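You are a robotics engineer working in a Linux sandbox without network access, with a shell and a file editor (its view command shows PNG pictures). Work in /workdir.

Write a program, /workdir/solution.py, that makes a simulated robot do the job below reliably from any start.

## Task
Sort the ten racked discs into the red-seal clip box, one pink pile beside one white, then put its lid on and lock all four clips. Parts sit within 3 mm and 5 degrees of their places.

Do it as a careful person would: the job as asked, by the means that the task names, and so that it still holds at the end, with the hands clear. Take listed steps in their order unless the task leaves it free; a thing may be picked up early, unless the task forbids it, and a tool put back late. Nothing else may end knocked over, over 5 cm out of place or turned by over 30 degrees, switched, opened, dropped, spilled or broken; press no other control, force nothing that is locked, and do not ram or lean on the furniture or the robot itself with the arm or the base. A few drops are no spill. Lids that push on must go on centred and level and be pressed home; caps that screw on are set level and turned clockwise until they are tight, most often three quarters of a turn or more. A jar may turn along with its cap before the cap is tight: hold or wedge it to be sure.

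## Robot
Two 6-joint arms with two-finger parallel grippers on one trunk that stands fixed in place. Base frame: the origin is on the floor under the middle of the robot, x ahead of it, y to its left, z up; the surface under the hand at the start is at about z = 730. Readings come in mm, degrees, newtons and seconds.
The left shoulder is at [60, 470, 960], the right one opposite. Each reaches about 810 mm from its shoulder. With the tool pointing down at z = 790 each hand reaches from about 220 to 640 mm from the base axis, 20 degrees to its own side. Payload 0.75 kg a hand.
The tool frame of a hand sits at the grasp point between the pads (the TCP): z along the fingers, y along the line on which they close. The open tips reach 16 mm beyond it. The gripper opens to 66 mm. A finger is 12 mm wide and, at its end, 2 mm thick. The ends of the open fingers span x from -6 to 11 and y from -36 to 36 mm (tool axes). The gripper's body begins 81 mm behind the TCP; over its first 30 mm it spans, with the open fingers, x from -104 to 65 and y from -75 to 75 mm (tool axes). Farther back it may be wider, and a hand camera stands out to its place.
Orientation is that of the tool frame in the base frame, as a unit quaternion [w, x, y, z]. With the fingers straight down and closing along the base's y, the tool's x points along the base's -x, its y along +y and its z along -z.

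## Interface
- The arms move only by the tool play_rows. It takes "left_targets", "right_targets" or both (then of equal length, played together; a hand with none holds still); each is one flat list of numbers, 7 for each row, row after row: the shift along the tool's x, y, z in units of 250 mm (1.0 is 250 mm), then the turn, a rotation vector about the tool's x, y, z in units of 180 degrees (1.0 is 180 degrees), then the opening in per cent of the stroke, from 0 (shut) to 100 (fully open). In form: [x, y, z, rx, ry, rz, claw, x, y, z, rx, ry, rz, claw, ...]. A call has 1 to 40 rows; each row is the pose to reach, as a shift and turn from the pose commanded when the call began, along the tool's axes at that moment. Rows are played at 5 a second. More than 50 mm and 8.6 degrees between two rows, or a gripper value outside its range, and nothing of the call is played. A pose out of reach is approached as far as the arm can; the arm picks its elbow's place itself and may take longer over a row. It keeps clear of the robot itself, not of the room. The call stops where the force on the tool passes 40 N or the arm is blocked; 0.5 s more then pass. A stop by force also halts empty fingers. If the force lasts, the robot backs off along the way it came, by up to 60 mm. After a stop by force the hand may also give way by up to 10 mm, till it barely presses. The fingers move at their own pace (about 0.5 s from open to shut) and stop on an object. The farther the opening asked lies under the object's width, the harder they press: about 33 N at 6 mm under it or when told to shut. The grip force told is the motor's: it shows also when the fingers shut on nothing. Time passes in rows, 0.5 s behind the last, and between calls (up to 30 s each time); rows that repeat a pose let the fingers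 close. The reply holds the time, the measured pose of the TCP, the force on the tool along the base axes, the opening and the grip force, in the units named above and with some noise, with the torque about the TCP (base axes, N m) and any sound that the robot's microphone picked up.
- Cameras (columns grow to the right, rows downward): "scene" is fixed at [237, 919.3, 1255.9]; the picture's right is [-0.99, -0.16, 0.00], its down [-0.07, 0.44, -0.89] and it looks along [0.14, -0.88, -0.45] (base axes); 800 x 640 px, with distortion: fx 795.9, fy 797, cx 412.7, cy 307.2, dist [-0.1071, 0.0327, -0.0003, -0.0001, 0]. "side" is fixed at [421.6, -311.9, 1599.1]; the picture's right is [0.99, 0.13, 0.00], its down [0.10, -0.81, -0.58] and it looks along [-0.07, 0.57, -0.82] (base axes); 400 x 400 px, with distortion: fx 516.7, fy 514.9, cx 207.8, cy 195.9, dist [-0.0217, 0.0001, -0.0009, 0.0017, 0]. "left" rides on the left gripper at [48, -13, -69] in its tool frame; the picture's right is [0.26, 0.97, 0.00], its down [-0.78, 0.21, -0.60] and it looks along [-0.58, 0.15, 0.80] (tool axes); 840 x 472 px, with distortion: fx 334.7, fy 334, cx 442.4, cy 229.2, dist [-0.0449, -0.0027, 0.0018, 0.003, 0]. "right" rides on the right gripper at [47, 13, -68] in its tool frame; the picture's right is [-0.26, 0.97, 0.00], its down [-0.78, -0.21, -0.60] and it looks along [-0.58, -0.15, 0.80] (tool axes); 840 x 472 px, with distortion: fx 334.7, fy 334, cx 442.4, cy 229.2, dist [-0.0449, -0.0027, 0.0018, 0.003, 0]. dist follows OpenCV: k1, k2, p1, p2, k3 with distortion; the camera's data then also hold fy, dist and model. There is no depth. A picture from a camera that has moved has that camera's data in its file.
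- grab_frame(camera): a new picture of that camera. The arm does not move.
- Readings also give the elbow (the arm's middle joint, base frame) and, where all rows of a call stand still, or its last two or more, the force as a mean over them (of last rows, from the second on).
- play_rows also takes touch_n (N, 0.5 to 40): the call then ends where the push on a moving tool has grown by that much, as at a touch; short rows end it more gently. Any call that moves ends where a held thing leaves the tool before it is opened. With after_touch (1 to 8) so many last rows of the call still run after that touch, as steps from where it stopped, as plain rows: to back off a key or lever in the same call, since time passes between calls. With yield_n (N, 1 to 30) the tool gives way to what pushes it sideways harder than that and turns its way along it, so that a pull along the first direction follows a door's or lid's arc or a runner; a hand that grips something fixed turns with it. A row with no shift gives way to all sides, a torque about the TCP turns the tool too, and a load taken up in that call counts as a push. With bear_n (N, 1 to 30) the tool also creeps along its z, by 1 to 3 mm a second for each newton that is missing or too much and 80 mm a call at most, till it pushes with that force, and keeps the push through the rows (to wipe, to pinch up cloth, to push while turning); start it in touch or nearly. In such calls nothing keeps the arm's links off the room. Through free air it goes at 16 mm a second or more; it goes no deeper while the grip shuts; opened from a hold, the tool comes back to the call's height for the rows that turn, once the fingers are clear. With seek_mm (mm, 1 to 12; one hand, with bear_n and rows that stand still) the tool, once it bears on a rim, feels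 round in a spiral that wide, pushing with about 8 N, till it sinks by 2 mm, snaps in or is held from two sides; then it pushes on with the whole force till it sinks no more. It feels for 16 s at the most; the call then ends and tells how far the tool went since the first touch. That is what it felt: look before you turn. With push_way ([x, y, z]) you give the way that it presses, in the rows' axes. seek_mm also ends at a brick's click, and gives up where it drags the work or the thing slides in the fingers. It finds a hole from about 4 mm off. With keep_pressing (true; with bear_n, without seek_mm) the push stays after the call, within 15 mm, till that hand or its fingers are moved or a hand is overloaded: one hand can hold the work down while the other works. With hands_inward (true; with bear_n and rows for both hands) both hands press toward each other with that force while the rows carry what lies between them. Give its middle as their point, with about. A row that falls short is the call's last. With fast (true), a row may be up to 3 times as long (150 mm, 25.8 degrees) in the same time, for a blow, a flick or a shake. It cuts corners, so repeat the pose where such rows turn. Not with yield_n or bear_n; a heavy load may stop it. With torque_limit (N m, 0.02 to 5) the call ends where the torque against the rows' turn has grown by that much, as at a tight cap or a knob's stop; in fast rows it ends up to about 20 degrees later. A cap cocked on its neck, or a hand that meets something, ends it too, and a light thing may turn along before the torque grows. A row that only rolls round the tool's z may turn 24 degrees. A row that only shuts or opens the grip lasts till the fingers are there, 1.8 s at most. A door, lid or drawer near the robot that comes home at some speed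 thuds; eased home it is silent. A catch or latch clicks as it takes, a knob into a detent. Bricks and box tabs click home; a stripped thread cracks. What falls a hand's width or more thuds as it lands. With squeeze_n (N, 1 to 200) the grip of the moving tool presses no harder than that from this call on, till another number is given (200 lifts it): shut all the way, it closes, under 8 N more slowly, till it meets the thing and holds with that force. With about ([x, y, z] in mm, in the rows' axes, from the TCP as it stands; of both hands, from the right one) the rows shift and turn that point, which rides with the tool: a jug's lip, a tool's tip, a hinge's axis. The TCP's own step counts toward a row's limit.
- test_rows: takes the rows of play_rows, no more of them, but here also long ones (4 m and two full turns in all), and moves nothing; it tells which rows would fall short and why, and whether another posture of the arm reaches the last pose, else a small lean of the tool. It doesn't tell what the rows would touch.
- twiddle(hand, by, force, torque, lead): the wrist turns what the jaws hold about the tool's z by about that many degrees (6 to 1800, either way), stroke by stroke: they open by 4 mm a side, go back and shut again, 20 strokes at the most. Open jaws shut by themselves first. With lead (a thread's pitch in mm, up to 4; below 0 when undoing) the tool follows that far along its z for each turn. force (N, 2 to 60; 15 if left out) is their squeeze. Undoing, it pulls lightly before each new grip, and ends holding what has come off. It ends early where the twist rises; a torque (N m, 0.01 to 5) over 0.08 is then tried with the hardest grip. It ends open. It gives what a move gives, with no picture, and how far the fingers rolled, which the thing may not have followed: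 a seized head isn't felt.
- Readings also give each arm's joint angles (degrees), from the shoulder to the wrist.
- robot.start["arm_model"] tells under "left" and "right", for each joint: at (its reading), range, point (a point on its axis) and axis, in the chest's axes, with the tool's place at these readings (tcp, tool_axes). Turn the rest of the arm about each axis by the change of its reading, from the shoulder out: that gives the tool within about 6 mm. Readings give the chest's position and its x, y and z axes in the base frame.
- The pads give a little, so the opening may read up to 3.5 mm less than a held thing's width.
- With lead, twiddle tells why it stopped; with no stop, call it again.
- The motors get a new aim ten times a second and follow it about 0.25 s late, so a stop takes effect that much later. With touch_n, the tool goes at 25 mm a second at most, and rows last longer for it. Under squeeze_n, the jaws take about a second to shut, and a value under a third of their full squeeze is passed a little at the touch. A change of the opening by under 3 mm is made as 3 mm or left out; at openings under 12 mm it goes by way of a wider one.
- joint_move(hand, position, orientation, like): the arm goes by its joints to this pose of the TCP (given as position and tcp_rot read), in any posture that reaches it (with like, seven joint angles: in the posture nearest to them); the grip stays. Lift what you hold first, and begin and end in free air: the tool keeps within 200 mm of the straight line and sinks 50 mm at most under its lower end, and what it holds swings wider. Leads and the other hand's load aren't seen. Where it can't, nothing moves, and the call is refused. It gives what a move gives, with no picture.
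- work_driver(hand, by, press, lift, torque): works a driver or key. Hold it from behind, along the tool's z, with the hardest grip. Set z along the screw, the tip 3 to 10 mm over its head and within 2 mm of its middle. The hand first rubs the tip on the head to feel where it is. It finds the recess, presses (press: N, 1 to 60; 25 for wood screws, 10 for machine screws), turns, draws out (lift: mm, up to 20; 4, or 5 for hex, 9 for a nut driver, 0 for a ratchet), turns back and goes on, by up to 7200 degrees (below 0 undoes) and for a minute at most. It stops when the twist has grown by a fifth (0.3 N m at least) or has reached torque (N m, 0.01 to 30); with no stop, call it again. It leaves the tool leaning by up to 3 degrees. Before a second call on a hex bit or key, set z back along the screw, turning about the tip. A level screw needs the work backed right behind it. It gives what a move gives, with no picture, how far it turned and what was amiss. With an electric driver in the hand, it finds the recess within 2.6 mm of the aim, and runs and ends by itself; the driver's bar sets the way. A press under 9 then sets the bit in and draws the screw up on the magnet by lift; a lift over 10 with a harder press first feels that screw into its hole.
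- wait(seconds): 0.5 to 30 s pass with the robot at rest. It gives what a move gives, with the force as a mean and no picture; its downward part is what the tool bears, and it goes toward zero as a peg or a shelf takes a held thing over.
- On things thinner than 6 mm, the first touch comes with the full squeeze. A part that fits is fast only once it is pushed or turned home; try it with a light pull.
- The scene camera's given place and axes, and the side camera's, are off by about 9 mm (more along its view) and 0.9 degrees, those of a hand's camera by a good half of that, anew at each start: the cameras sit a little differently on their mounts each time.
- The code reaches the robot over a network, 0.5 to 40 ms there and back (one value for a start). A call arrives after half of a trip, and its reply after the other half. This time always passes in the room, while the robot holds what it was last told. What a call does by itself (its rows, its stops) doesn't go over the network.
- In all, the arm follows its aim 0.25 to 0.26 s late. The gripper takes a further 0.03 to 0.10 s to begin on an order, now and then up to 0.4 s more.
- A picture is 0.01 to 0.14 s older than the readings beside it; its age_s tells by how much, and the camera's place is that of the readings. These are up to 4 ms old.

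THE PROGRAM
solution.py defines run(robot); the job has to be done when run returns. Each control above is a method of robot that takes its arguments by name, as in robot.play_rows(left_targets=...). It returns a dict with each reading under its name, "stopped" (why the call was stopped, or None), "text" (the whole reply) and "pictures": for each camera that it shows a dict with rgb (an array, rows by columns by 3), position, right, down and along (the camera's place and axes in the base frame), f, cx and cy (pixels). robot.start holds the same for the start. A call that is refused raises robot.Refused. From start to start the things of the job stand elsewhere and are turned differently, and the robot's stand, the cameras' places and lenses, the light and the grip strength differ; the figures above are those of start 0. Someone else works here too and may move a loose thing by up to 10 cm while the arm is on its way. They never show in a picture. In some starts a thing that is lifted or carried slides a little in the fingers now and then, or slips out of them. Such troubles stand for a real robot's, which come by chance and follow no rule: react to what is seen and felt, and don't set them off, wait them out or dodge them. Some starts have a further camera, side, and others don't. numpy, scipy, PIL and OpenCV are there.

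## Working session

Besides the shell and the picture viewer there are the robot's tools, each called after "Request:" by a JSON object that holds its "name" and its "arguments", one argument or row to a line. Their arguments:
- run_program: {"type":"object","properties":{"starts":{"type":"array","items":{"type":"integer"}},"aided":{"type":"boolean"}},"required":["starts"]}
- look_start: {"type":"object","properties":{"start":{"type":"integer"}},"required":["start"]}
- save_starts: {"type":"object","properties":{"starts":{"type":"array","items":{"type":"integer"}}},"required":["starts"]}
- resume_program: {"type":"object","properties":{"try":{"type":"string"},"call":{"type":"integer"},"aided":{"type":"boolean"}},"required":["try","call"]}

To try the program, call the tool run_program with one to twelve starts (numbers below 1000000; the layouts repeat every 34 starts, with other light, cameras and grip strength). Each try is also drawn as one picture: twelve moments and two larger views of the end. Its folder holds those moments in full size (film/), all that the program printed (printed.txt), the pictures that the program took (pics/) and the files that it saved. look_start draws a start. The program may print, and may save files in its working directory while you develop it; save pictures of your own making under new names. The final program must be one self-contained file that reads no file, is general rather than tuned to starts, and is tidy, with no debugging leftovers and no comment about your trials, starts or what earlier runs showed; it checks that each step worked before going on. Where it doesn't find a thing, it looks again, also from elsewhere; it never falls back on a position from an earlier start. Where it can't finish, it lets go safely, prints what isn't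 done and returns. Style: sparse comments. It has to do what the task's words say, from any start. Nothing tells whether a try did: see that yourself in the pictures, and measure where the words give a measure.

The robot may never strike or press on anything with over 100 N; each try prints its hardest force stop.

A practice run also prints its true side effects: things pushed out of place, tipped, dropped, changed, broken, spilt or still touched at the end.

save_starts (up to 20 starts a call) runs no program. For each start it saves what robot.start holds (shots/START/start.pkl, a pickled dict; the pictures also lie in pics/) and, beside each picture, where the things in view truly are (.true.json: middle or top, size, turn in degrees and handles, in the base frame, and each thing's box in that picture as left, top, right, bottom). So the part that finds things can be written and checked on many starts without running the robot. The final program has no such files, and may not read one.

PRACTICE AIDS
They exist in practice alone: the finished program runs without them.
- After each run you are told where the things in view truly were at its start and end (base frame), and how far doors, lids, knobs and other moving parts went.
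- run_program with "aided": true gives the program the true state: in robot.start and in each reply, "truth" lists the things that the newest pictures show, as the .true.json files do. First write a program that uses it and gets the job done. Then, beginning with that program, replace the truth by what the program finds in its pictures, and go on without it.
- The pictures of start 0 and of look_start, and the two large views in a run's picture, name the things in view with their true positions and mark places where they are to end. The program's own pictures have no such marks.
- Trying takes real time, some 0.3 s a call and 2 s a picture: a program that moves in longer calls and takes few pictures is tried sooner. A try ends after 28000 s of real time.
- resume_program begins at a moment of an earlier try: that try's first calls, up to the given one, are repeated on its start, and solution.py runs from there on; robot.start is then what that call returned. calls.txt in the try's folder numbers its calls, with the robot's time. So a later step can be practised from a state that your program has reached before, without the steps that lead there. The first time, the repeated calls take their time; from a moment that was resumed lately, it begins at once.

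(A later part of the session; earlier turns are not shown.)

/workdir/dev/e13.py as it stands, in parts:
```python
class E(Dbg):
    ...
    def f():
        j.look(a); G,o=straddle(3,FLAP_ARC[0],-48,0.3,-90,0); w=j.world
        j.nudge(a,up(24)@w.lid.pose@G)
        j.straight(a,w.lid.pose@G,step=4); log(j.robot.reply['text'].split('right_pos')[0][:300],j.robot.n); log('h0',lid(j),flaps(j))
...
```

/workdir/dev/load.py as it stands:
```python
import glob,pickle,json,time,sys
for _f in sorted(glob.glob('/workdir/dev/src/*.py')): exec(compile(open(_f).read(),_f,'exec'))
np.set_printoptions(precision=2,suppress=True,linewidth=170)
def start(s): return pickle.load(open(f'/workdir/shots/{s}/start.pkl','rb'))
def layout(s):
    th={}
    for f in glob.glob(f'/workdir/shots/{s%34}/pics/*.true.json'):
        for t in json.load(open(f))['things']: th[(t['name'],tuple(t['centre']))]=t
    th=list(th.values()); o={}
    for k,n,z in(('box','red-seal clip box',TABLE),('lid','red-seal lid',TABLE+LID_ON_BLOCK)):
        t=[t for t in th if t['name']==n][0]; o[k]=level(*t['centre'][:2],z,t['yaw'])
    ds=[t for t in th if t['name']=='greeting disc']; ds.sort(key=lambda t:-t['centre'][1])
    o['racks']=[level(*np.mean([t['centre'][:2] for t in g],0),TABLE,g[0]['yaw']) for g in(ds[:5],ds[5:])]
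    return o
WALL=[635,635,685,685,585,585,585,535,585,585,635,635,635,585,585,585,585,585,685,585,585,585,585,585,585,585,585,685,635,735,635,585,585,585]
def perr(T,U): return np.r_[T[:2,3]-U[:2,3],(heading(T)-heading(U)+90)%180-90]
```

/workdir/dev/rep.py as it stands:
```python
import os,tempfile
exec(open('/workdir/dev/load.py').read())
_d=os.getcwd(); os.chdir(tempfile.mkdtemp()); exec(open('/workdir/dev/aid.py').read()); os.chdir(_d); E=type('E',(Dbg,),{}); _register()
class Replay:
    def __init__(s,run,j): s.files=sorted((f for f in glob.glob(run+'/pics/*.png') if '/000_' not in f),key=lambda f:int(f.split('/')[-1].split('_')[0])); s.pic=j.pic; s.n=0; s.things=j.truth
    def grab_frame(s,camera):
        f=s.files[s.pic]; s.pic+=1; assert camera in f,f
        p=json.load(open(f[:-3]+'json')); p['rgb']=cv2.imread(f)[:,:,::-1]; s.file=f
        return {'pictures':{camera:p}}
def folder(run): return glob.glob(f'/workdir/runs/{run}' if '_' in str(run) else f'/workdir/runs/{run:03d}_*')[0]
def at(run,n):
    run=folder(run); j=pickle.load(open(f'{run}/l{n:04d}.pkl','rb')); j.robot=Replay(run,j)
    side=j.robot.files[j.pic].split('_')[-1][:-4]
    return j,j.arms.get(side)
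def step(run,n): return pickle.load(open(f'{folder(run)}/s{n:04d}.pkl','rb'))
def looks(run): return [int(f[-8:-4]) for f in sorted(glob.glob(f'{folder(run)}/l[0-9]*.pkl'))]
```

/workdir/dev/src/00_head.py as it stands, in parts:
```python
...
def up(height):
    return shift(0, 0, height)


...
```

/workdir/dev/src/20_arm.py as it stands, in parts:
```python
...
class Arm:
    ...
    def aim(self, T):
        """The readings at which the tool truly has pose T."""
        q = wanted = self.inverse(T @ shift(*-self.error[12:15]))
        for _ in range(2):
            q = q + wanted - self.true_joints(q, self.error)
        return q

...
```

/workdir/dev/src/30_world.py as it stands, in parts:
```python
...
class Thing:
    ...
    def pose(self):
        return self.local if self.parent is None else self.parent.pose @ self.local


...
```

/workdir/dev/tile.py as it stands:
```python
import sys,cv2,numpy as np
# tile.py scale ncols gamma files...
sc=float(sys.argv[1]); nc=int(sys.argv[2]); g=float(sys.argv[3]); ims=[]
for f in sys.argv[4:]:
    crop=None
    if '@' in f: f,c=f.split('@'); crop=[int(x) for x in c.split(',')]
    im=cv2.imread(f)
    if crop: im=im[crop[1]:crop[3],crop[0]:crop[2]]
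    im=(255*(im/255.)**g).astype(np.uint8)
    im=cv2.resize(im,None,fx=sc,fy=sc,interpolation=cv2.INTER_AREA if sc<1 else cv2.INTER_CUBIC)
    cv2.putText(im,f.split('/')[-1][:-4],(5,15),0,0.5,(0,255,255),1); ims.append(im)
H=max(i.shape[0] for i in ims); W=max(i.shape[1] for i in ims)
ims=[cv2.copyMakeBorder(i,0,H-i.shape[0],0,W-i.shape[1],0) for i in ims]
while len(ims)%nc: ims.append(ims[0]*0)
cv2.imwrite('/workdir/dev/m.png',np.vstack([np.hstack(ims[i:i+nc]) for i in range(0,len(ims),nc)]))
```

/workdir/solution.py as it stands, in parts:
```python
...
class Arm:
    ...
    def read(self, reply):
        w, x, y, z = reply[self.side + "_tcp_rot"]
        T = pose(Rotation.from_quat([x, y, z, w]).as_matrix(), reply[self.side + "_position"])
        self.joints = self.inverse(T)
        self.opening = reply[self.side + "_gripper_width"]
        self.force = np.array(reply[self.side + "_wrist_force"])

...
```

```bash
cd /workdir; ls runs/062_start113/v03[7-9]*.jpg; python3 dev/tile.py 1 2 0.7 runs/062_start113/v0373.jpg runs/062_start113/v0378.jpg runs/062_start113/film/*466*  runs/062_start113/film/*578* 2>&1 | tail -2; ls runs/062_start113/film; cat dev/smoke.py
```

```text
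runs/062_start113/v0370.jpg
runs/062_start113/v0373.jpg
runs/062_start113/v0378.jpg
runs/062_start113/v0380.jpg
runs/062_start113/v0385.jpg
runs/062_start113/v0387.jpg
runs/062_start113/v0392.jpg
runs/062_start113/v0394.jpg
runs/062_start113/v0399.jpg
00_0s.png
01_55s.png
02_93s.png
03_146s.png
04_208s.png
05_287s.png
06_331s.png
07_373s.png
08_413s.png
09_466s.png
10_578s.png
11_687s.png
# smoke.py START... : runs solution.py against perfect kinematics with the vision stubbed out
import sys,os,tempfile,pickle,glob,json,numpy as np,time
L={}; exec(open('/workdir/dev/load.py').read(),L)
src=open('/workdir/solution.py').read()
class Refused(Exception): pass
def trial(s,wall=None,quiet=False):
    os.chdir(tempfile.mkdtemp()); G={'__name__':'<run_path>'}; exec(compile(src,'solution.py','exec'),G); g=type('g',(),{k:staticmethod(v) if callable(v) and not isinstance(v,type) else v for k,v in G.items() if not k.startswith('__')})
    lay=L['layout'](s); st=L['start'](s)
    class Robot:
        def __init__(r):
            r.start=dict(st); r.start.setdefault('text',''); r.Refused=Refused; r.n=0; r.rows=0; r.job=None
            r.k={h:g.Arm(h,st) for h in g.SIDES}; r.T={h:a.forward(a.joints) for h,a in r.k.items()}; r.o={h:66. for h in g.SIDES}
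        def reply(r,text=''):
            r.n+=1; o={'text':text,'stopped':None,'time_s':r.rows/5}
            for h,T in r.T.items():
                k=r.k[h]; q=k.inverse(T); assert (q>g.JOINT_LOW-12).all() and (q<g.JOINT_HIGH+8).all(),(h,q); T=k.forward(q+k.lags(q).mean(0))
                x,y,z,w=g.Rotation.from_matrix(T[:3,:3]).as_quat(); o.update({h+'_tcp_rot':[w,x,y,z],h+'_position':T[:3,3],h+'_gripper_width':r.o[h],h+'_wrist_force':[0,0,0]})
            return o
        def play_rows(r,left_targets=None,right_targets=None,**k):
            text=''
            for h,v in(('left',left_targets),('right',right_targets)):
                if v is None: continue
                v=np.reshape(v,(-1,7)); assert 1<=len(v)<=40; r.rows+=len(v)+2.5; Ts=[r.T[h]]+[r.T[h]@g.twist(np.r_[x[:3]*250,x[3:6]*180]) for x in v]
                for a,b in zip(Ts,Ts[1:]): d,an=g.gap(a,b); assert d<50 and an<8.6,(d,an)
                j=r.job; r.T[h]=Ts[-1]; lo=0.3 if j.world.racked and not getattr(j,'skip',0) or j.world.current else 15
                r.o[h]=max(v[-1,6]*.66,lo)
                if r.T[h][2,3]<(815 if j.lid_on else 830): text='heard: click' if j.lid_on else 'heard: snap'
            return r.reply(text)
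        def joint_move(r,hand,position,orientation):
            w,x,y,z=orientation; r.T[hand]=g.pose(g.Rotation.from_quat([x,y,z,w]).as_matrix(),position); return r.reply()
        def wait(r,seconds): return r.reply()
        def grab_frame(r,camera):
            p=dict(st['pictures'][camera]); p['rgb']=p['rgb'][:40,:40]; r.n+=1; return {'pictures':{camera:p},'text':'','stopped':None}
    r=Robot(); init=g.Body.__init__
    def new_init(j,robot): init(j,robot); r.job=j
    g.Body.__init__=new_init
    def update(w,view,things=None):
        if w.lid.local is None:
            w.place(w.box,lay['box']); w.place(w.lid,lay['lid'])
            for a,b in zip(w.racks,lay['racks']): w.place(a,b)
            for i,d in enumerate(w.racked): d.weight=1; d.red=.2*(i%5 in(0,2,3))
        ts=[t for t in w.things if t.local is not None and t.tracked]
        for t in ts: t.count=t.visible=99; t.share=1
        return ts
    g.World.update=update; G['fit_mount']=lambda shots,m:(m,1); g.World.find_wall=lambda w,v:(w.place(w.wall,g.shift(wall or L['WALL'][s%34],0,730)),setattr(w,'wall_score',9)); G['flap_haze']=lambda *a:0.
    if 'mark' in G: G['mark']=lambda *a:None
    t=time.time(); G['run'](r); j=r.job
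    print(s,'calls',r.n,f't={r.rows/5:.0f} cpu={time.time()-t:.0f}',j.counts,j.lid_on,list(j.open_clips),[t.slid[:2].round() for t in j.world.loose if t.slid.any()],flush=True)
    return j
if __name__=='__main__':
    for a in sys.argv[1:]:
        a=[int(x) for x in a.split(':')]; trial(*a)
```

```bash
cd /workdir; cat dev/src/30_world.py
```

```text
# ------------------------------------------------------------------- world

RESTING = np.array([1, 1, 0.01, 0.01, 0.01, 0.6])
SLIDING = {"disc": np.array([5, 0.2, 7, 0.3, 0, 0.3]), "lid": np.array([4, 4, 4, 4, 4, 3])}
FACE = np.vstack([circle(r, n) for r, n in ((8, 5), (16, 10), (23, 14), (29, 18))])


class Thing:
    """Something whose pose is tracked, relative to the base, to a tool or to another thing."""

    def __init__(self, kind):
        self.kind = kind
        self.parent = self.local = None
        self.height = TABLE + (LID_ON_BLOCK if kind == "lid" else 0)
        self.share = self.weakest = 0.0
        self.count = self.visible = self.misses = 0
        self.tracked = True
        self.slid = np.zeros(3)

    @property
    def pose(self):
        return self.local if self.parent is None else self.parent.pose @ self.local


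class Disc:
    """One of the ten discs, with the colour seen on it so far."""

    def __init__(self, rack, slot):
        self.rack, self.slot, self.seat = rack, slot, shift(0, slot, DISC_IN_RACK)
        self.red = self.weight = 0.0

    def drawn(self, height):
        """Its pose when drawn this far out of the slot, rolled toward the rack's middle so that it cannot jam."""
        roll = np.sign(self.slot) * min(0.7 + 0.4 * height, 9)
        return self.rack.pose @ shift(0, self.slot, RACK[2]) @ spin(roll, 0, 0) @ up(DISC_IN_RACK - RACK[2] + height)

    @property
    def colour(self):
        return "pink" if self.red > 0.1 * self.weight else "white"


class World:
    """A Kalman filter over the arms' errors, the cameras and the things."""

    def __init__(self, arms, scene):
        self.arms = arms
        self.racks = [Thing("rack"), Thing("rack")]
        self.box, self.lid = Thing("box"), Thing("lid")
        self.disc = Thing("disc")
        self.piles = {"pink": Thing("disc"), "white": Thing("disc")}
        self.wall = Thing("wall")
        self.wall.local, self.wall.tracked, self.wall_score = shift(530, 0, TABLE), False, 0
        self.loose = [*self.racks, self.box, self.lid]
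        self.things = [*self.loose, self.disc, *self.piles.values(), self.wall]
        self.cameras = {name: Thing("camera") for name in (*SIDES, "scene")}
        self.racked = [Disc(rack, slot) for rack in self.racks for slot in SLOTS]
        self.current = None
        self.block_pose = None
        self.block, first = {}, 0
        for key in [*arms.values(), *self.cameras.values(), *self.things]:
            self.block[key] = slice(first, first + (len(ARM_DOUBT) if isinstance(key, Arm) else 6))
            first = self.block[key].stop
        self.cover = np.zeros((first, first))
        for side, arm in arms.items():
            self.doubt(arm, ARM_DOUBT)
            self.place(self.cameras[side], arm.given_mount, np.zeros(6), arm)
        self.place(self.cameras["scene"], scene.given, (7, 7, 14, 0.8, 0.8, 0.8))

    def doubt(self, key, sigma):
        self.cover[self.block[key], self.block[key]] += np.diag(np.square(sigma))

    def place(self, thing, local, sigma=np.zeros(6), parent=None):
        thing.local, thing.parent = local, parent
        self.cover[self.block[thing]] = self.cover[:, self.block[thing]] = 0
        self.doubt(thing, sigma)

    def travelled(self, arm, angles):
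        """The part of a joint's error that varies with posture is forgotten as the joint turns."""
        keep = np.exp(-abs(angles) / 25)
        fade = np.ones(len(self.cover))
        fade[self.block[arm]][15:] = keep
        self.cover *= np.outer(fade, fade)
        self.doubt(arm, np.r_[np.zeros(15), REST_DOUBT * np.sqrt(1 - keep ** 2)])
        arm.error[15:] *= keep

    def frame(self, key, state, known):
        """The pose of a tool or thing at this state, and its change with the state."""
        if key not in known:
            block, slope = self.block[key], np.zeros((6, len(state)))
            if isinstance(key, Arm):
                T, slope[:, block] = key.locate(state[block])
            else:
                T, slope[:, block] = key.local @ twist(state[block]), np.eye(6)
                if key.parent is not None:
                    above, moves = self.frame(key.parent, state, known)
                    T, slope = above @ T, slope + adjoint(T) @ moves
            known[key] = T, slope
        return known[key]

    def predict(self, view):
        view.pose = self.cameras[view.name].pose

    def standing(self):
        """The discs outside the box whose places are known, with their poses."""
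        found = [(d, d.rack.pose @ d.seat) for d in self.racked
                 if d.rack.local is not None and d is not self.current]
        return found + [(self.current, self.disc.pose)] if self.current else found

    def drop_disc(self):
        self.current = self.disc.parent = self.disc.local = None

    def hidden(self, eye, P, thing=None):
        hidden = np.zeros(len(P), bool)
        for _, T in self.standing():
            hidden |= behind_disc(T, eye, P)
        if isinstance(self.lid.parent, Arm) and thing is not self.lid:
            hidden |= behind_lid(self.lid.pose, eye, P)
        return hidden

    def outline(self, view, thing):
        T, eye = thing.pose, view.pose[:3, 3]
        edges = OUTLINES[thing.kind](apply(inv(T), eye))
        P = apply(T, edges.points)
        hidden = self.hidden(eye, P, thing)
        if thing.parent in self.racks:
            hidden |= P[:, 2] < TABLE + RACK[2] + 3
        return edges.only(~hidden)

    def fit(self, view, things, guess=True):
        """Fits the state to a picture, and notes for each thing how well it agrees."""
        outlines = {thing: self.outline(view, thing) for thing in things}
        outlines = {thing: edges for thing, edges in outlines.items() if len(edges.points)}
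        for thing in things:
            thing.share, thing.count, thing.visible = 0.0, 0, 0

        # Each outline may also be a little off in this picture alone.
        n = len(self.cover)
        slack = [0.15 + 0.001 * norm(thing.pose[:3, 3] - view.pose[:3, 3]) for thing in outlines]
        prior = block_diag(self.cover, np.diag(np.square(np.outer(slack, (1, 1, 2, 0.7, 0.7, 0.5)).ravel())))

        def matches(state, reach):
            known, pairs = {}, []
            camera, slope = self.frame(self.cameras[view.name], state, known)
            for i, (thing, edges) in enumerate(outlines.items()):
                own = slice(n + 6 * i, n + 6 * i + 6)
                T, moves = self.frame(thing, state, known)
                match = Match(view, edges, inv(camera) @ T @ twist(state[own]), reach)
                J = match.by_camera @ slope + match.by_thing @ moves
                J[:, own] = match.by_thing
                pairs.append((match, J))
            return pairs

        zero = np.zeros(len(prior))
        if not outlines:
            return zero, self.cover
        state, spread = gamble(matches, prior, zero) if guess else (zero, 9)
        tries = [settle(matches, prior, state, spread)]
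        for _ in range(3 if spread > 10 else 0):
            if agreement(tries[-1][2])[0] > 0.85:
                break
            again = gamble(matches, prior, tries[-1][0] * RNG.integers(2))[0]
            tries.append(settle(matches, prior, again, spread))
        state, cover, pairs = max(tries, key=lambda t: agreement(t[2])[1])
        for thing, (match, _) in zip(outlines, pairs):
            thing.count, thing.visible = int(match.good.sum()), int(match.visible.sum())
            thing.share = thing.count / max(thing.visible, 1)
            thing.weakest = match.weakest(match.side)
            if thing.kind != "disc":
                # A thing that has slid along one of its sides still fits that side.
                thing.share = min(thing.share, 1.4 * match.weakest(match.side % 2))
        return state[:n], cover[:n, :n]

    def update(self, view, things=None):
        """Takes in a picture. Things that do not lie on its edges are left out; returns the others."""
        things = [t for t in things or self.things if t.local is not None and t.tracked]
        for thing in things:
            if thing.parent is None:
                self.doubt(thing, 0.12 * RESTING)
        while things:
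            state, cover = self.fit(view, things)
            bad = [t for t in things if t.share < 0.55 and t.count]
            if not bad:
                self.accept(state, cover)
                break
            things.remove(min(bad, key=lambda t: t.share))
        self.predict(view)
        return [t for t in things if t.count >= (10 if t.kind == "disc" else 16)]

    def accept(self, state, cover):
        self.cover = (cover + cover.T) / 2
        for key, block in self.block.items():
            if isinstance(key, Arm):
                key.error += state[block]
            elif key.local is not None:
                key.local = key.local @ twist(state[block])

    def read_colours(self, view, seen):
        eye, red = view.pose[:3, 3], view.channels["red"]
        grey = np.median(red[::4, ::4])
        for disc, T in self.standing():
            if (self.disc if disc is self.current else disc.rack) not in seen:
                continue
            P = apply(T, FACE)
            uv = view.pixels(P)
            keep = view.shows(uv) & ~self.hidden(eye, P) & (P[:, 2] > TABLE + RACK[2] + 6)
            distance = norm(eye - T[:3, 3])
            width = 2 * DISC_R * view.focal[0] * abs((eye - T[:3, 3]) @ T[:3, 1]) / distance ** 2
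            if keep.sum() >= 6 and width > 9:
                weight = keep.mean() * min(width, 40)
                disc.red += weight * np.clip(np.median(sample(red, uv[keep])) - grey, -0.05, 0.25)
                disc.weight += weight

    def follow_slide(self, view, thing):
        """Seeks a held thing that may have slid in the fingers. Returns whether it was found."""
        before = self.cover.copy()
        self.doubt(thing, SLIDING[thing.kind])
        state, cover = self.fit(view, [thing])
        found = thing.share > 0.78 and thing.count >= 15
        if thing is self.disc:
            # The box's rim can pass for the edge of a disc that sits higher, but a disc only slides downward.
            move = thing.pose[:3, :3] @ state[self.block[thing]][:3]
            found = found and norm(move) > 3.5 and move[2] < 0
        self.cover = before
        if found:
            self.accept(state, cover)
        return found

    def find(self, view, thing, near=None, height=None):
        """Looks for a thing all over the table, or near a pose. Returns whether it was found."""
        before, best = (thing.local, self.cover.copy(), thing.count, thing.visible), None
        for T in candidates(view, thing.kind, height or thing.height, near):
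            if near is not None and T[:, 0] @ near[:, 0] < 0:
                T = T @ spin(0, 0, 180)
            if any(overlap(thing.kind, T, t) for t in self.loose if t is not thing):
                continue
            self.place(thing, T, (60, 60, 0.3, 0.1, 0.1, 20))
            state, cover = self.fit(view, [thing], guess=False)
            enough = thing.count >= 52 and thing.weakest > 0.55 if thing.kind == "rack" else thing.count >= 66
            if enough and thing.share > 0.7 and (best is None or thing.count * thing.share > best[0]):
                best = (thing.count * thing.share, T, state, cover, thing.count, thing.visible)
        if best is None:
            thing.local, self.cover, thing.count, thing.visible = before
            return False
        _, thing.local, state, cover, thing.count, thing.visible = best
        thing.height = height or thing.height
        for disc in self.racked:
            if disc.rack is thing and near is None:
                disc.red = disc.weight = 0.0
        self.accept(state, cover)
        self.predict(view)
        return True

    def find_wall(self, view):
        """Takes the wall's place from this picture if it shows there better than in any before."""
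        score, T = table_edge(view, self.lid.pose)
        if score > max(self.wall_score, 4):
            # The wall shares the errors of the lid, beside which it was seen.
            wall, lid, A = self.block[self.wall], self.block[self.lid], adjoint(inv(self.lid.pose) @ T)
            self.cover[wall] = A @ self.cover[lid]
            self.cover[:, wall] = self.cover[:, lid] @ A.T
            self.wall.local, self.wall_score = T, score


def overlap(kind, T, other):
    """Whether a thing at T would lie well inside another."""
    if other.local is None or other.parent is not None or not other.tracked:
        return False
    size = {"rack": RACK[:2], "box": BOX[:2], "lid": LID}
    inner = grid((-0.7, -0.35, 0, 0.35, 0.7), (-0.7, 0, 0.7), (0,)) * (*size[kind], 1)
    return bool((abs(apply(inv(other.pose) @ T, inner)[:, :2]) < size[other.kind] - 5).all(1).any())


def candidates(view, kind, height, near=None, count=6):
    """The poses at which a thing's rectangle best fits the picture as laid out on the table."""
    cell = 2.0
    middle, half = ((430, 110), 235) if near is None else (near[:2, 3], 125)
    axis = (np.arange(2 * half + 1) - half) * cell
    gx, gy = np.meshgrid(axis, axis)
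    channel, heights, size = {"rack": ("wood", (0, RACK[2]), RACK[:2]), "box": ("light", (57.5,), (77, 49.5)),
                              "lid": ("red", (0,), (76.6, 49.3))}[kind]
    layers = []
    for z in heights:
        uv = view.pixels(np.stack([gx + middle[0], gy + middle[1], 0 * gx + height + z], -1))
        layer = cv2.GaussianBlur(sample(view.channels[channel], uv), (0, 0), 0.7)
        layers.append(np.where(view.shows(uv), layer / view.floor[channel], np.nan).astype(np.float32))
    peaks = []
    for yaw in range(0, 180, 3):
        R = about("z", yaw)[:2, :2]
        warp = np.c_[R, half - R @ (half, half)]
        maps = [cv2.warpAffine(m, warp, m.shape, flags=cv2.INTER_LINEAR | cv2.WARP_INVERSE_MAP,
                               borderValue=np.nan) for m in layers]
        eye = R.T @ (view.pose[:2, 3] - middle)
        score = 0
        for k, sign in itertools.product((0, 1), (1, -1)):
            if kind == "rack":
                low, high = (np.roll(m, 2 * sign, 1 - k) - np.roll(m, -2 * sign, 1 - k) for m in maps)
                edge = np.where((eye[k] - (gx, gy)[k]) * sign > 0, low, high) / 6
            else:
                edge = (maps[0] - np.maximum(np.roll(maps[0], 3, 1 - k), np.roll(maps[0], -3, 1 - k))) / 2
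            edge = np.nan_to_num(np.clip(edge, -0.3, 1))
            length = int(2 * (size[1 - k] - 8) / cell) | 1
            line = cv2.blur(edge, (1, length) if k == 0 else (length, 1))
            line = cv2.dilate(line, np.ones((1, 3) if k == 0 else (3, 1)))
            score = score + np.roll(line, -sign * round(size[k] / cell), 1 - k)
        for _ in range(3):
            row, col = np.unravel_index(score.argmax(), score.shape)
            peaks.append((score[row, col], *(R @ (axis[col], axis[row]) + middle), yaw))
            score[max(row - 12, 0):row + 13, max(col - 12, 0):col + 13] = -9
    kept = []
    for _, x, y, yaw in sorted(peaks, reverse=True):
        again = any(np.hypot(x - a, y - b) < 20 and abs((yaw - c + 90) % 180 - 90) < 20 for a, b, c in kept)
        if 180 < x < 720 and not again and len(kept) < count:
            kept.append((x, y, yaw))
    return [level(x, y, height, yaw) for x, y, yaw in kept]


def table_edge(view, lid):
    """How clearly the grey table meets the lighter, warmer wall behind the lid, and the frame of that edge."""
    xs, found = np.arange(42, 240, 2.0), []
    P = grid(xs, np.arange(-380, 381, 8.0), (0,))
    for yaw in np.arange(-3, 3.1, 0.5):
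        T = level(*lid[:2, 3], TABLE, yaw)
        uv = view.pixels(apply(T, P)).reshape(len(xs), -1, 2)
        clear = view.shows(uv) & ~behind_lid(lid, view.pose[:3, 3], apply(T, P)).reshape(len(xs), -1)
        tint = sample(view.channels["light"], uv) + 5 * sample(view.channels["wood"], uv)
        score = (np.clip(tint[4:] - tint[:-4], -0.4, 0.4) * clear[4:] * clear[:-4]).sum(1)
        score = np.convolve(score, np.ones(3) / 3, "same")
        found.append((score.max(), T @ shift(xs[2 + score.argmax()], 0, 0)))
    return max(found, key=lambda edge: edge[0])


def flap_haze(view, lid, k, wall):
    """How much lighter than the table it is where flap k would stand out; None if the picture cannot tell."""
    F = lid @ spin(0, 0, 90 * k) @ shift(HINGE[k % 2], 0, 1)
    eye = apply(inv(F), view.pose[:3, 3])
    P = grid((7, 10, 13, 26, 29, 32), np.linspace(-0.7, 0.7, 11) * FLAP_HALF[k % 2], (0,))
    rays = apply(F, P) - view.pose[:3, 3]
    behind = (view.pose[0, 3] + rays[:, 0] / rays[:, 2] * (TABLE - view.pose[2, 3])).reshape(6, 11)
    uv = view.pixels(apply(F, P)).reshape(6, 11, 2)
    light, wood = (sample(view.channels[name], uv) for name in ("light", "wood"))
    usable = (view.shows(uv) & (behind > TABLE_EDGE) & (behind < wall[0, 3] - 15)).all(0)
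    usable &= (np.ptp(wood, axis=0) < 0.1) & (np.ptp(light[3:], axis=0) < 0.15)
    if eye[0] > 0.15 * eye[2] or usable.sum() < 5:
        return None
    return np.median((light[:3].min(0) - light[3:].mean(0))[usable])
```

```bash
cd /workdir; ls runs/062_start113/pics | sed -n '150,175p' | tr '\n' ' '; python3 dev/tile.py 1 2 0.7 runs/062_start113/v0373.jpg runs/062_start113/v0378.jpg runs/062_start113/film/09*  runs/062_start113/film/10* 2>&1 | tail -2
```

```text
235_scene.png 237_left.json 237_left.png 239_left.json 239_left.png 240_scene.json 240_scene.png 242_left.json 242_left.png 249_left.json 249_left.png 251_left.json 251_left.png 256_left.json 256_left.png 259_right.json 259_right.png 261_right.json 261_right.png 266_right.json 266_right.png 273_right.json 273_right.png 274_scene.json 274_scene.png 276_right.json 
```

View /workdir/dev/m.png

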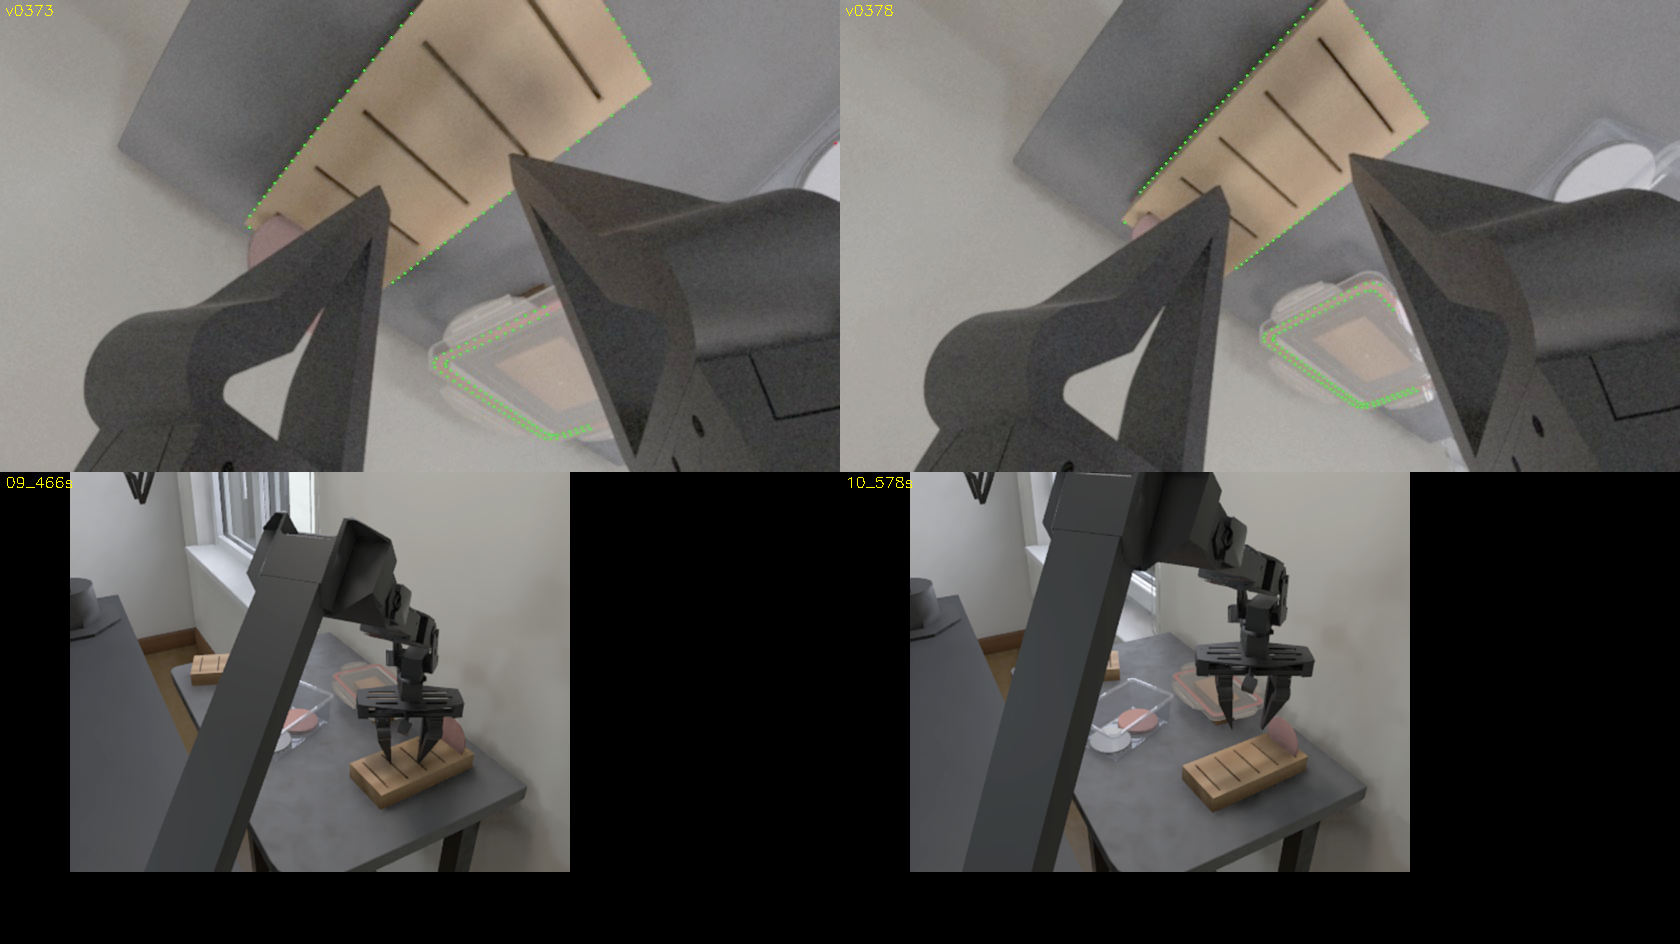

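```bash
cd /workdir; cp solution.py /tmp/sol_dev.py; cat dev/src/*.py > solution.py; (timeout 560 python3 dev/smoke.py $(seq 0 16) > /tmp/sm_a.txt 2>&1 &) ; timeout 560 python3 dev/smoke.py $(seq 17 33) > /tmp/sm_b.txt 2>&1; sleep 5; cat /tmp/sm_a.txt /tmp/sm_b.txt
```

```text
0 calls 416 t=449 cpu=10 {'pink': 6, 'white': 4} True [] []
1 calls 437 t=517 cpu=13 {'pink': 6, 'white': 4} True [] []
2 calls 489 t=600 cpu=10 {'pink': 6, 'white': 4} True [] []
3 calls 423 t=479 cpu=11 {'pink': 6, 'white': 4} True [] []
4 calls 429 t=478 cpu=11 {'pink': 6, 'white': 4} True [] []
5 calls 424 t=441 cpu=12 {'pink': 6, 'white': 4} True [] []
6 calls 413 t=446 cpu=10 {'pink': 6, 'white': 4} True [] [array([-9.,  0.])]
7 calls 420 t=486 cpu=22 {'pink': 6, 'white': 4} True [] [array([-16.,   0.])]
8 calls 419 t=457 cpu=9 {'pink': 6, 'white': 4} True [] []
9 calls 430 t=463 cpu=10 {'pink': 6, 'white': 4} True [] []
10 calls 385 t=424 cpu=9 {'pink': 6, 'white': 4} True [] []
11 calls 405 t=484 cpu=8 {'pink': 6, 'white': 4} True [] [array([-34.,   0.])]
12 calls 403 t=446 cpu=11 {'pink': 6, 'white': 4} True [] []
13 calls 414 t=440 cpu=10 {'pink': 6, 'white': 4} True [] []
14 calls 426 t=487 cpu=11 {'pink': 6, 'white': 4} True [] []
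15 calls 383 t=438 cpu=7 {'pink': 6, 'white': 4} True [] []
16 calls 394 t=444 cpu=8 {'pink': 6, 'white': 4} True [] []
17 calls 410 t=462 cpu=11 {'pink': 6, 'white': 4} True [] []
18 calls 466 t=568 cpu=13 {'pink': 6, 'white': 4} True [] []
19 calls 412 t=520 cpu=10 {'pink': 5, 'white': 5} True [] [array([9., 0.]), array([-16.,   0.]), array([16.,  0.])]
20 calls 413 t=463 cpu=11 {'pink': 6, 'white': 4} True [] []
21 calls 435 t=487 cpu=12 {'pink': 6, 'white': 4} True [] []
22 calls 430 t=499 cpu=12 {'pink': 6, 'white': 4} True [] []
23 calls 411 t=468 cpu=10 {'pink': 6, 'white': 4} True [] []
24 calls 420 t=483 cpu=22 {'pink': 6, 'white': 4} True [] []
25 calls 403 t=424 cpu=9 {'pink': 6, 'white': 4} True [] []
26 calls 427 t=488 cpu=10 {'pink': 6, 'white': 4} True [] [array([-16.,   0.])]
27 calls 463 t=554 cpu=11 {'pink': 6, 'white': 4} True [] []
28 calls 403 t=461 cpu=7 {'pink': 6, 'white': 4} True [] []
29 calls 485 t=600 cpu=13 {'pink': 6, 'white': 4} True [] []
30 calls 442 t=518 cpu=10 {'pink': 6, 'white': 4} True [] []
31 calls 405 t=433 cpu=11 {'pink': 6, 'white': 4} True [] []
32 calls 422 t=466 cpu=9 {'pink': 6, 'white': 4} True [] []
33 calls 432 t=472 cpu=8 {'pink': 6, 'white': 4} True [] []
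```

```bash
cd /workdir; cp /tmp/sol_dev.py solution.py; cat > dev/t_slid.py <<'E'
exec(open('/workdir/dev/rep.py').read())
import glob
for run in sorted(glob.glob('/workdir/runs/0[56]*_start*')):
    s=int(run.split('start')[1])
    if s%34 not in (6,7,11,19,26): continue
    run=run.split('/')[-1]
    ss=sorted(int(f[-8:-4]) for f in glob.glob(folder(run)+'/s[0-9]*.pkl'))
    prev=None; out=[]
    for n in ss:
        try: j=step(run,n)
        except Exception as e: out.append('err'); break
        cur=np.array([getattr(t,'slid',np.zeros(3))[:2] for t in j.world.loose])
        if prev is not None and abs(cur-prev).max()>0:
            k=abs(cur-prev).sum(1).argmax(); out.append((n,int(k),(cur-prev)[k].round(0).tolist()))
        prev=cur
    print(run,s%34,out[:8])
E
python3 dev/t_slid.py; grep -n WALL dev/load.py | cut -c1-400
```

```text
050_start45 11 [(319, 1, [-31.0, -1.0])]
050_start53 19 [(599, 3, [30.0, 2.0])]
058_start87 19 [(461, 3, [13.0, 5.0])]
060_start108 6 []
060_start109 7 [(358, 1, [-14.0, -20.0])]
060_start113 11 []
061_start108 6 []
062_start108 6 []
062_start113 11 [(378, 1, [-6.0, -0.0]), (385, 1, [-2.0, -0.0]), (392, 1, [-2.0, -0.0]), (399, 1, [-3.0, -0.0]), (406, 1, [-2.0, -0.0]), (413, 1, [-2.0, 0.0]), (420, 1, [-2.0, 0.0]), (427, 1, [-1.0, -0.0])]
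15:WALL=[635,635,685,685,585,585,585,535,585,585,635,635,635,585,585,585,585,585,685,585,585,585,585,585,585,585,585,685,635,735,635,585,585,585]
```

```bash
cd /workdir; cat > dev/t_113.py <<'E'
exec(open('/workdir/dev/rep.py').read())
run='062_start113'
for n in (363,368,370):
    j,arm=at(run,n); print(n,arm.joints.round(1),arm.pose[:3,3].round(1),arm.pose[:3,2].round(2))
back=arm.pose@up(-14)
print(arm.aim(back).round(1))
for h in (20,40,60): print(arm.aim(up(h)@back).round(1))
j=step(run,371); print(j.arms['right'].joints.round(1), j.arms['right'].pose[:3,3])
E
python3 dev/t_113.py; sed -n 160,173p runs/062_start113/log.txt | cut -c1-260
```

```text
363 [ 62.9  63.8  44.5   2.7  74.3 -50.9] [302.2   8.1 805.2] [-0.1 -0.1 -1. ]
368 [ 60.3  79.4  21.    2.2  82.3 -52.7] [344.4  27.  765.9] [-0.1 -0.1 -1. ]
370 [ 60.7  80.8  17.5   2.2  84.3 -52.2] [343.4  32.  769.6] [-0.1 -0.1 -1. ]
[ 60.6  80.6  15.1   2.1  86.8 -52.1]
[ 60.6  79.5  13.6   2.2  89.5 -51.9]
[ 60.6  79.   10.8   2.2  92.8 -51.7]
[ 60.6  80.    4.9   2.2  97.6 -51.3]
[ 60.6  79.8  14.1   2.2  87.4 -52.2] [347.3  37.1 797.6]
  #343 r t0.1 o20.2 corr[0.1 0.3 0.3] r0:30/36 r1:64/67 box:41/51 lid:22/22 disc:34/38 P:19/21 Ebox[-4.8 -3.2 -1.2] Elid[-6.3 -6.1 -0.6]
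  #347 r t0.2 o20.2 corr[-0.1  0.1  0. ] !r0:11/24 r1:48/50 !box:36/49 lid:19/20 disc:38/38 P:21/21 Elid[-6.3 -6.1 -0.6]
  #354 r t0.1 o0.2 corr[ 0.3  0.2 -0.2] r1:81/81 disc:30/30 held[ 2.8 -0.  32.7 -0. ]
== #354 lay_disc t=409 wall=628,11,-0.9,s12 0.20 0.01
  plan white (np.float64(18.172751264308875), (0, 8, 0))
  scene#357 r0:16/16 r1:88/88 box:77/98 lid:158/160 disc:18/19 slide [-0. -0. -0.]
  #356 r t0.4 o0.2 corr[ 0.6 -0.3  0.2] !r0:16/16 !r1:88/88 box:77/98 lid:158/160 !disc:18/19 P:52/60 W:50/54 Ebox[-5.  -3.3 -1.3] Elid[-6.3 -6.  -0.6] held[ 2.8 -0.  32.7 -0. ] inbox[-52.8  -0.1 119.5] err[ 0.  -0.4 -0.5]
  scene#360 r0:0/0 r1:87/87 box:78/95 lid:159/160 disc:16/22 slide [-0. -0. -0.]
  #359 r t0.5 o0.2 corr[-0.   0.1 -0. ] !r1:87/87 box:78/95 !lid:159/160 disc:16/22 P:54/60 W:42/46 Ebox[-5.  -3.3 -1.3] held[ 2.8  0.  32.7 -0. ] inbox[-61.3   0.8  62.9] err[ 0.1 -0.2 -0.1]
  scene#364 r0:0/0 r1:87/87 box:59/77 lid:158/160 disc:22/22 slide [-0.  0.  0.]
  #363 r t0.5 o0.2 corr[ 0.1  0.2 -0.1] !r1:87/87 box:59/77 !lid:158/160 disc:22/22 P:45/52 W:38/42 Ebox[-5.  -3.4 -1.4] held[ 2.8 -0.  32.7 -0. ] inbox[-64.8   0.3  43.1] err[ 0.1 -0.1  0.1]
  #368 r t0.1 o28.5 corr[0.5 0.1 0.6] !r0:15/15 box:41/51 disc:33/44 P:23/30 W:13/14 Ebox[-4.9 -2.1 -1.4] LEAN[-34.4  -1.4  14.6] slope9 finger0.1 true
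  #370 r t0.1 o28.5 corr[ 0.2 -0.1  0.2] !r0:15/15 box:43/49 disc:38/46 P:26/31 Ebox[-4.8 -1.9 -1.2] LEAN[-34.3  -0.7  14.1] slope9 finger5.0 true
TROUBLE a straight move is out of the arm's reach
```

```bash
cd /workdir; grep -n -B7 -A1 ASTRAY runs/062_start111/log.txt | cut -c1-200 | tail -40; grep -c ASTRAY runs/06[02]*/log.txt | grep -v ':0'
```

```text
191-  scene#412 r0:41/57 r1:104/104 box:102/141 lid:156/160 disc:26/43 slide [ 0. -0.  0.]
192-  #411 l t0.5 o0.4 corr[-0.1  0.1 -0.2] !r0:41/57 !r1:104/104 box:102/141 lid:156/160 !disc:26/43 P:39/42 W:44/60 Ebox[-1.2 -0.2  0.5] Elid[-0.1  0.5  0.4] held[ 3.3  0.  33.2  0.3] inbox[-60.1   
193-  #419 l t0.2 o27.5 corr[-0.4 -0.  -0.4] !r1:8/26 box:34/52 lid:28/28 !disc:18/50 P:29/31 W:20/26 Ebox[-1.7 -0.   0.5] Elid[0.  0.4 0.3] LEAN[-35.6   0.   15.5] slope14 finger-0.2 true
194-  #423 l t0.1 o65.5 corr[ 0.3 -0.1  0.2] r1:79/82 box:140/143 lid:157/157 !P:29/60 W:53/60 Ebox[-1.7 -0.1  0.5] Elid[-0.   0.5  0.3]
195-  #425 l t0.1 o65.5 corr[ 0.4 -0.   0.3] r1:59/59 box:135/137 lid:125/126 !P:31/60 W:44/60 Ebox[-1.7 -0.2  0.4] Elid[-0.1  0.5  0.3]
196-  #427 l t0.1 o65.5 corr[-0.5  0.2 -0.2] r0:31/31 r1:78/78 box:126/126 !lid:14/14 !P:21/56 W:38/60 Ebox[-1.7 -0.2  0.5]
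197-  true piles [-35.3   1.9   4. ]T178 [-35.4   0.4   6. ]T178 [-35.4   0.4   7. ]T178 [-35.5  -2.4   9. ]T178 [36.1  0.2  3. ] [33.3  0.4  4. ] [36.8 -0.5  6. ] [36.1  0.2  7. ] [36.1  0.2  9. ] [3
198:  est piles [array([34.5,  0.3]), array([-36.4,  -0.6])] ASTRAY
199-== #427 pick_lid t=494 wall=583,12,0.7,s14 
runs/060_start107/log.txt:2
runs/062_start111/log.txt:1
runs/062_start118/log.txt:3
```

```bash
cd /workdir; grep -n -B5 ASTRAY runs/062_start118/log.txt | cut -c1-250 | tail -20;  grep -n 'true piles' runs/062_start111/log.txt | tail -1; python3 dev/tile.py 1.6 3 0.8 runs/062_start111/v0423.jpg@200,0,640,330 runs/062_start111/v0425.jpg@200,0,640,330 runs/062_start111/v0427.jpg@200,0,640,330; cat dev/tile.py | head -20
```

```text
114-  #245 r t0.2 o27.8 corr[ 0.5  0.2 -0.8] !r0:16/35 box:37/55 lid:61/73 disc:47/47 P:19/27 W:16/17 Ebox[ 0.2 -1.1 -0.5] Elid[ 0.1 -0.9 -0.1] LEAN[36.5  0.2 14.3] slope14 finger0.7 true[37.3 -0.4 15. ]T167
115-  #249 r t0.2 o65.9 corr[ 0.2  0.3 -0.4] r0:104/104 box:142/144 lid:109/110 P:46/60 !W:24/60 Ebox[ 0.7 -1.  -0.5] Elid[ 0.5 -0.9 -0.1]
116-  #251 r t0.2 o65.9 corr[ 0.   0.1 -0.3] r0:62/62 box:128/129 P:36/60 !W:27/60 Ebox[ 0.8 -1.1 -0.5]
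117-  #253 r t0.1 o65.9 corr[0.2 0.4 0.1] r0:38/38 r1:19/19 box:133/133 lid:111/114 P:53/60 !W:10/46 Ebox[ 1.  -1.  -0.5] Elid[ 0.7 -1.1 -0. ]
118-  true piles [-35.7   1.9   3. ] [-35.1   0.6   5. ] [36.6 -2.3  3. ] [36.8  0.9  5. ] [36.4 -0.   6. ] [35.5  0.3  7. ]
119:  est piles [array([35.5, -0.5]), array([-35.8,   0.9])] ASTRAY
--
135-  #288 r t0.2 o27.8 corr[-0.1 -0.  -0.1] !r0:17/37 box:40/50 lid:59/71 disc:48/48 P:20/28 W:18/18 Ebox[-1.  -1.4 -0.2] Elid[-0.  -1.9 -0.1] LEAN[36.2 -0.3 15. ] slope12 finger4.2 true[36.4 -0.  15. ]T169
136-  #292 r t0.2 o65.9 corr[-0.1  0.1 -0.1] r0:104/104 box:141/143 lid:108/108 P:49/60 !W:25/60 Ebox[-0.8 -1.3 -0.3] Elid[-0.  -1.9 -0.1]
137-  #294 r t0.2 o65.9 corr[ 0.1  0.1 -0.1] r0:62/62 box:127/127 P:36/60 !W:29/60 Ebox[-0.8 -1.3 -0.3]
138-  #296 r t0.2 o65.9 corr[-0.1 -0.1 -0. ] r0:40/40 r1:37/37 box:135/136 lid:112/113 P:39/60 !W:12/48 Ebox[-0.7 -1.4 -0.4] Elid[-0.1 -2.  -0.1]
139-  true piles [-36.6   2.3   3. ] [-36.   1.   5.] [35.7 -1.9  3. ] [35.8  1.2  5. ] [35.5  0.3  6. ] [35.5  0.3  7. ] [35.5  0.3  9. ]
140:  est piles [array([35.5, -0.9]), array([-35.8,   1.1])] ASTRAY
--
155-  #327 r t0.2 o27.8 corr[-0.2 -0.1 -0.3] !r0:16/37 box:39/56 lid:58/73 disc:46/47 P:25/28 W:20/22 Ebox[-0.6 -1.1 -0.3] Elid[-0.  -1.8 -0.1] LEAN[36.3 -0.3 16.1] slope13 finger0.1 true[36.4 -0.  17. ]T168
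156-  #331 r t0.1 o65.9 corr[0.1 0.3 0.1] r0:104/104 box:140/143 lid:108/108 P:41/60 !W:25/60 Ebox[-0.5 -1.1 -0.3] Elid[-0.  -1.7 -0.1]
157-  #333 r t0.1 o65.9 corr[ 0.  -0.1 -0.4] r0:63/63 box:129/130 P:39/60 !W:27/60 Ebox[-0.4 -1.1 -0.4]
158-  #335 r t0.1 o65.9 corr[-0.3  0.1  0.2] r0:39/39 r1:44/44 box:135/135 lid:112/113 P:56/60 !W:13/48 Ebox[-0.4 -1.1 -0.4] Elid[-0.1 -1.8 -0. ]
159-  true piles [-36.6   2.3   3. ] [-36.   1.   5.] [35.7 -1.9  3. ] [35.8  1.2  4. ] [35.5  0.3  6. ] [35.5  0.3  7. ] [35.5  0.3  9. ] [35.5  0.3 10. ]
160:  est piles [array([35.6, -0.9]), array([-35.7,   1. ])] ASTRAY
197:  true piles [-35.3   1.9   4. ]T178 [-35.4   0.4   6. ]T178 [-35.4   0.4   7. ]T178 [-35.5  -2.4   9. ]T178 [36.1  0.2  3. ] [33.3  0.4  4. ] [36.8 -0.5  6. ] [36.1  0.2  7. ] [36.1  0.2  9. ] [36.9  2.3 10. ]
import sys,cv2,numpy as np
# tile.py scale ncols gamma files...
sc=float(sys.argv[1]); nc=int(sys.argv[2]); g=float(sys.argv[3]); ims=[]
for f in sys.argv[4:]:
    crop=None
    if '@' in f: f,c=f.split('@'); crop=[int(x) for x in c.split(',')]
    im=cv2.imread(f)
    if crop: im=im[crop[1]:crop[3],crop[0]:crop[2]]
    im=(255*(im/255.)**g).astype(np.uint8)
    im=cv2.resize(im,None,fx=sc,fy=sc,interpolation=cv2.INTER_AREA if sc<1 else cv2.INTER_CUBIC)
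    cv2.putText(im,f.split('/')[-1][:-4],(5,15),0,0.5,(0,255,255),1); ims.append(im)
H=max(i.shape[0] for i in ims); W=max(i.shape[1] for i in ims)
ims=[cv2.copyMakeBorder(i,0,H-i.shape[0],0,W-i.shape[1],0) for i in ims]
while len(ims)%nc: ims.append(ims[0]*0)
cv2.imwrite('/workdir/dev/m.png',np.vstack([np.hstack(ims[i:i+nc]) for i in range(0,len(ims),nc)]))
```

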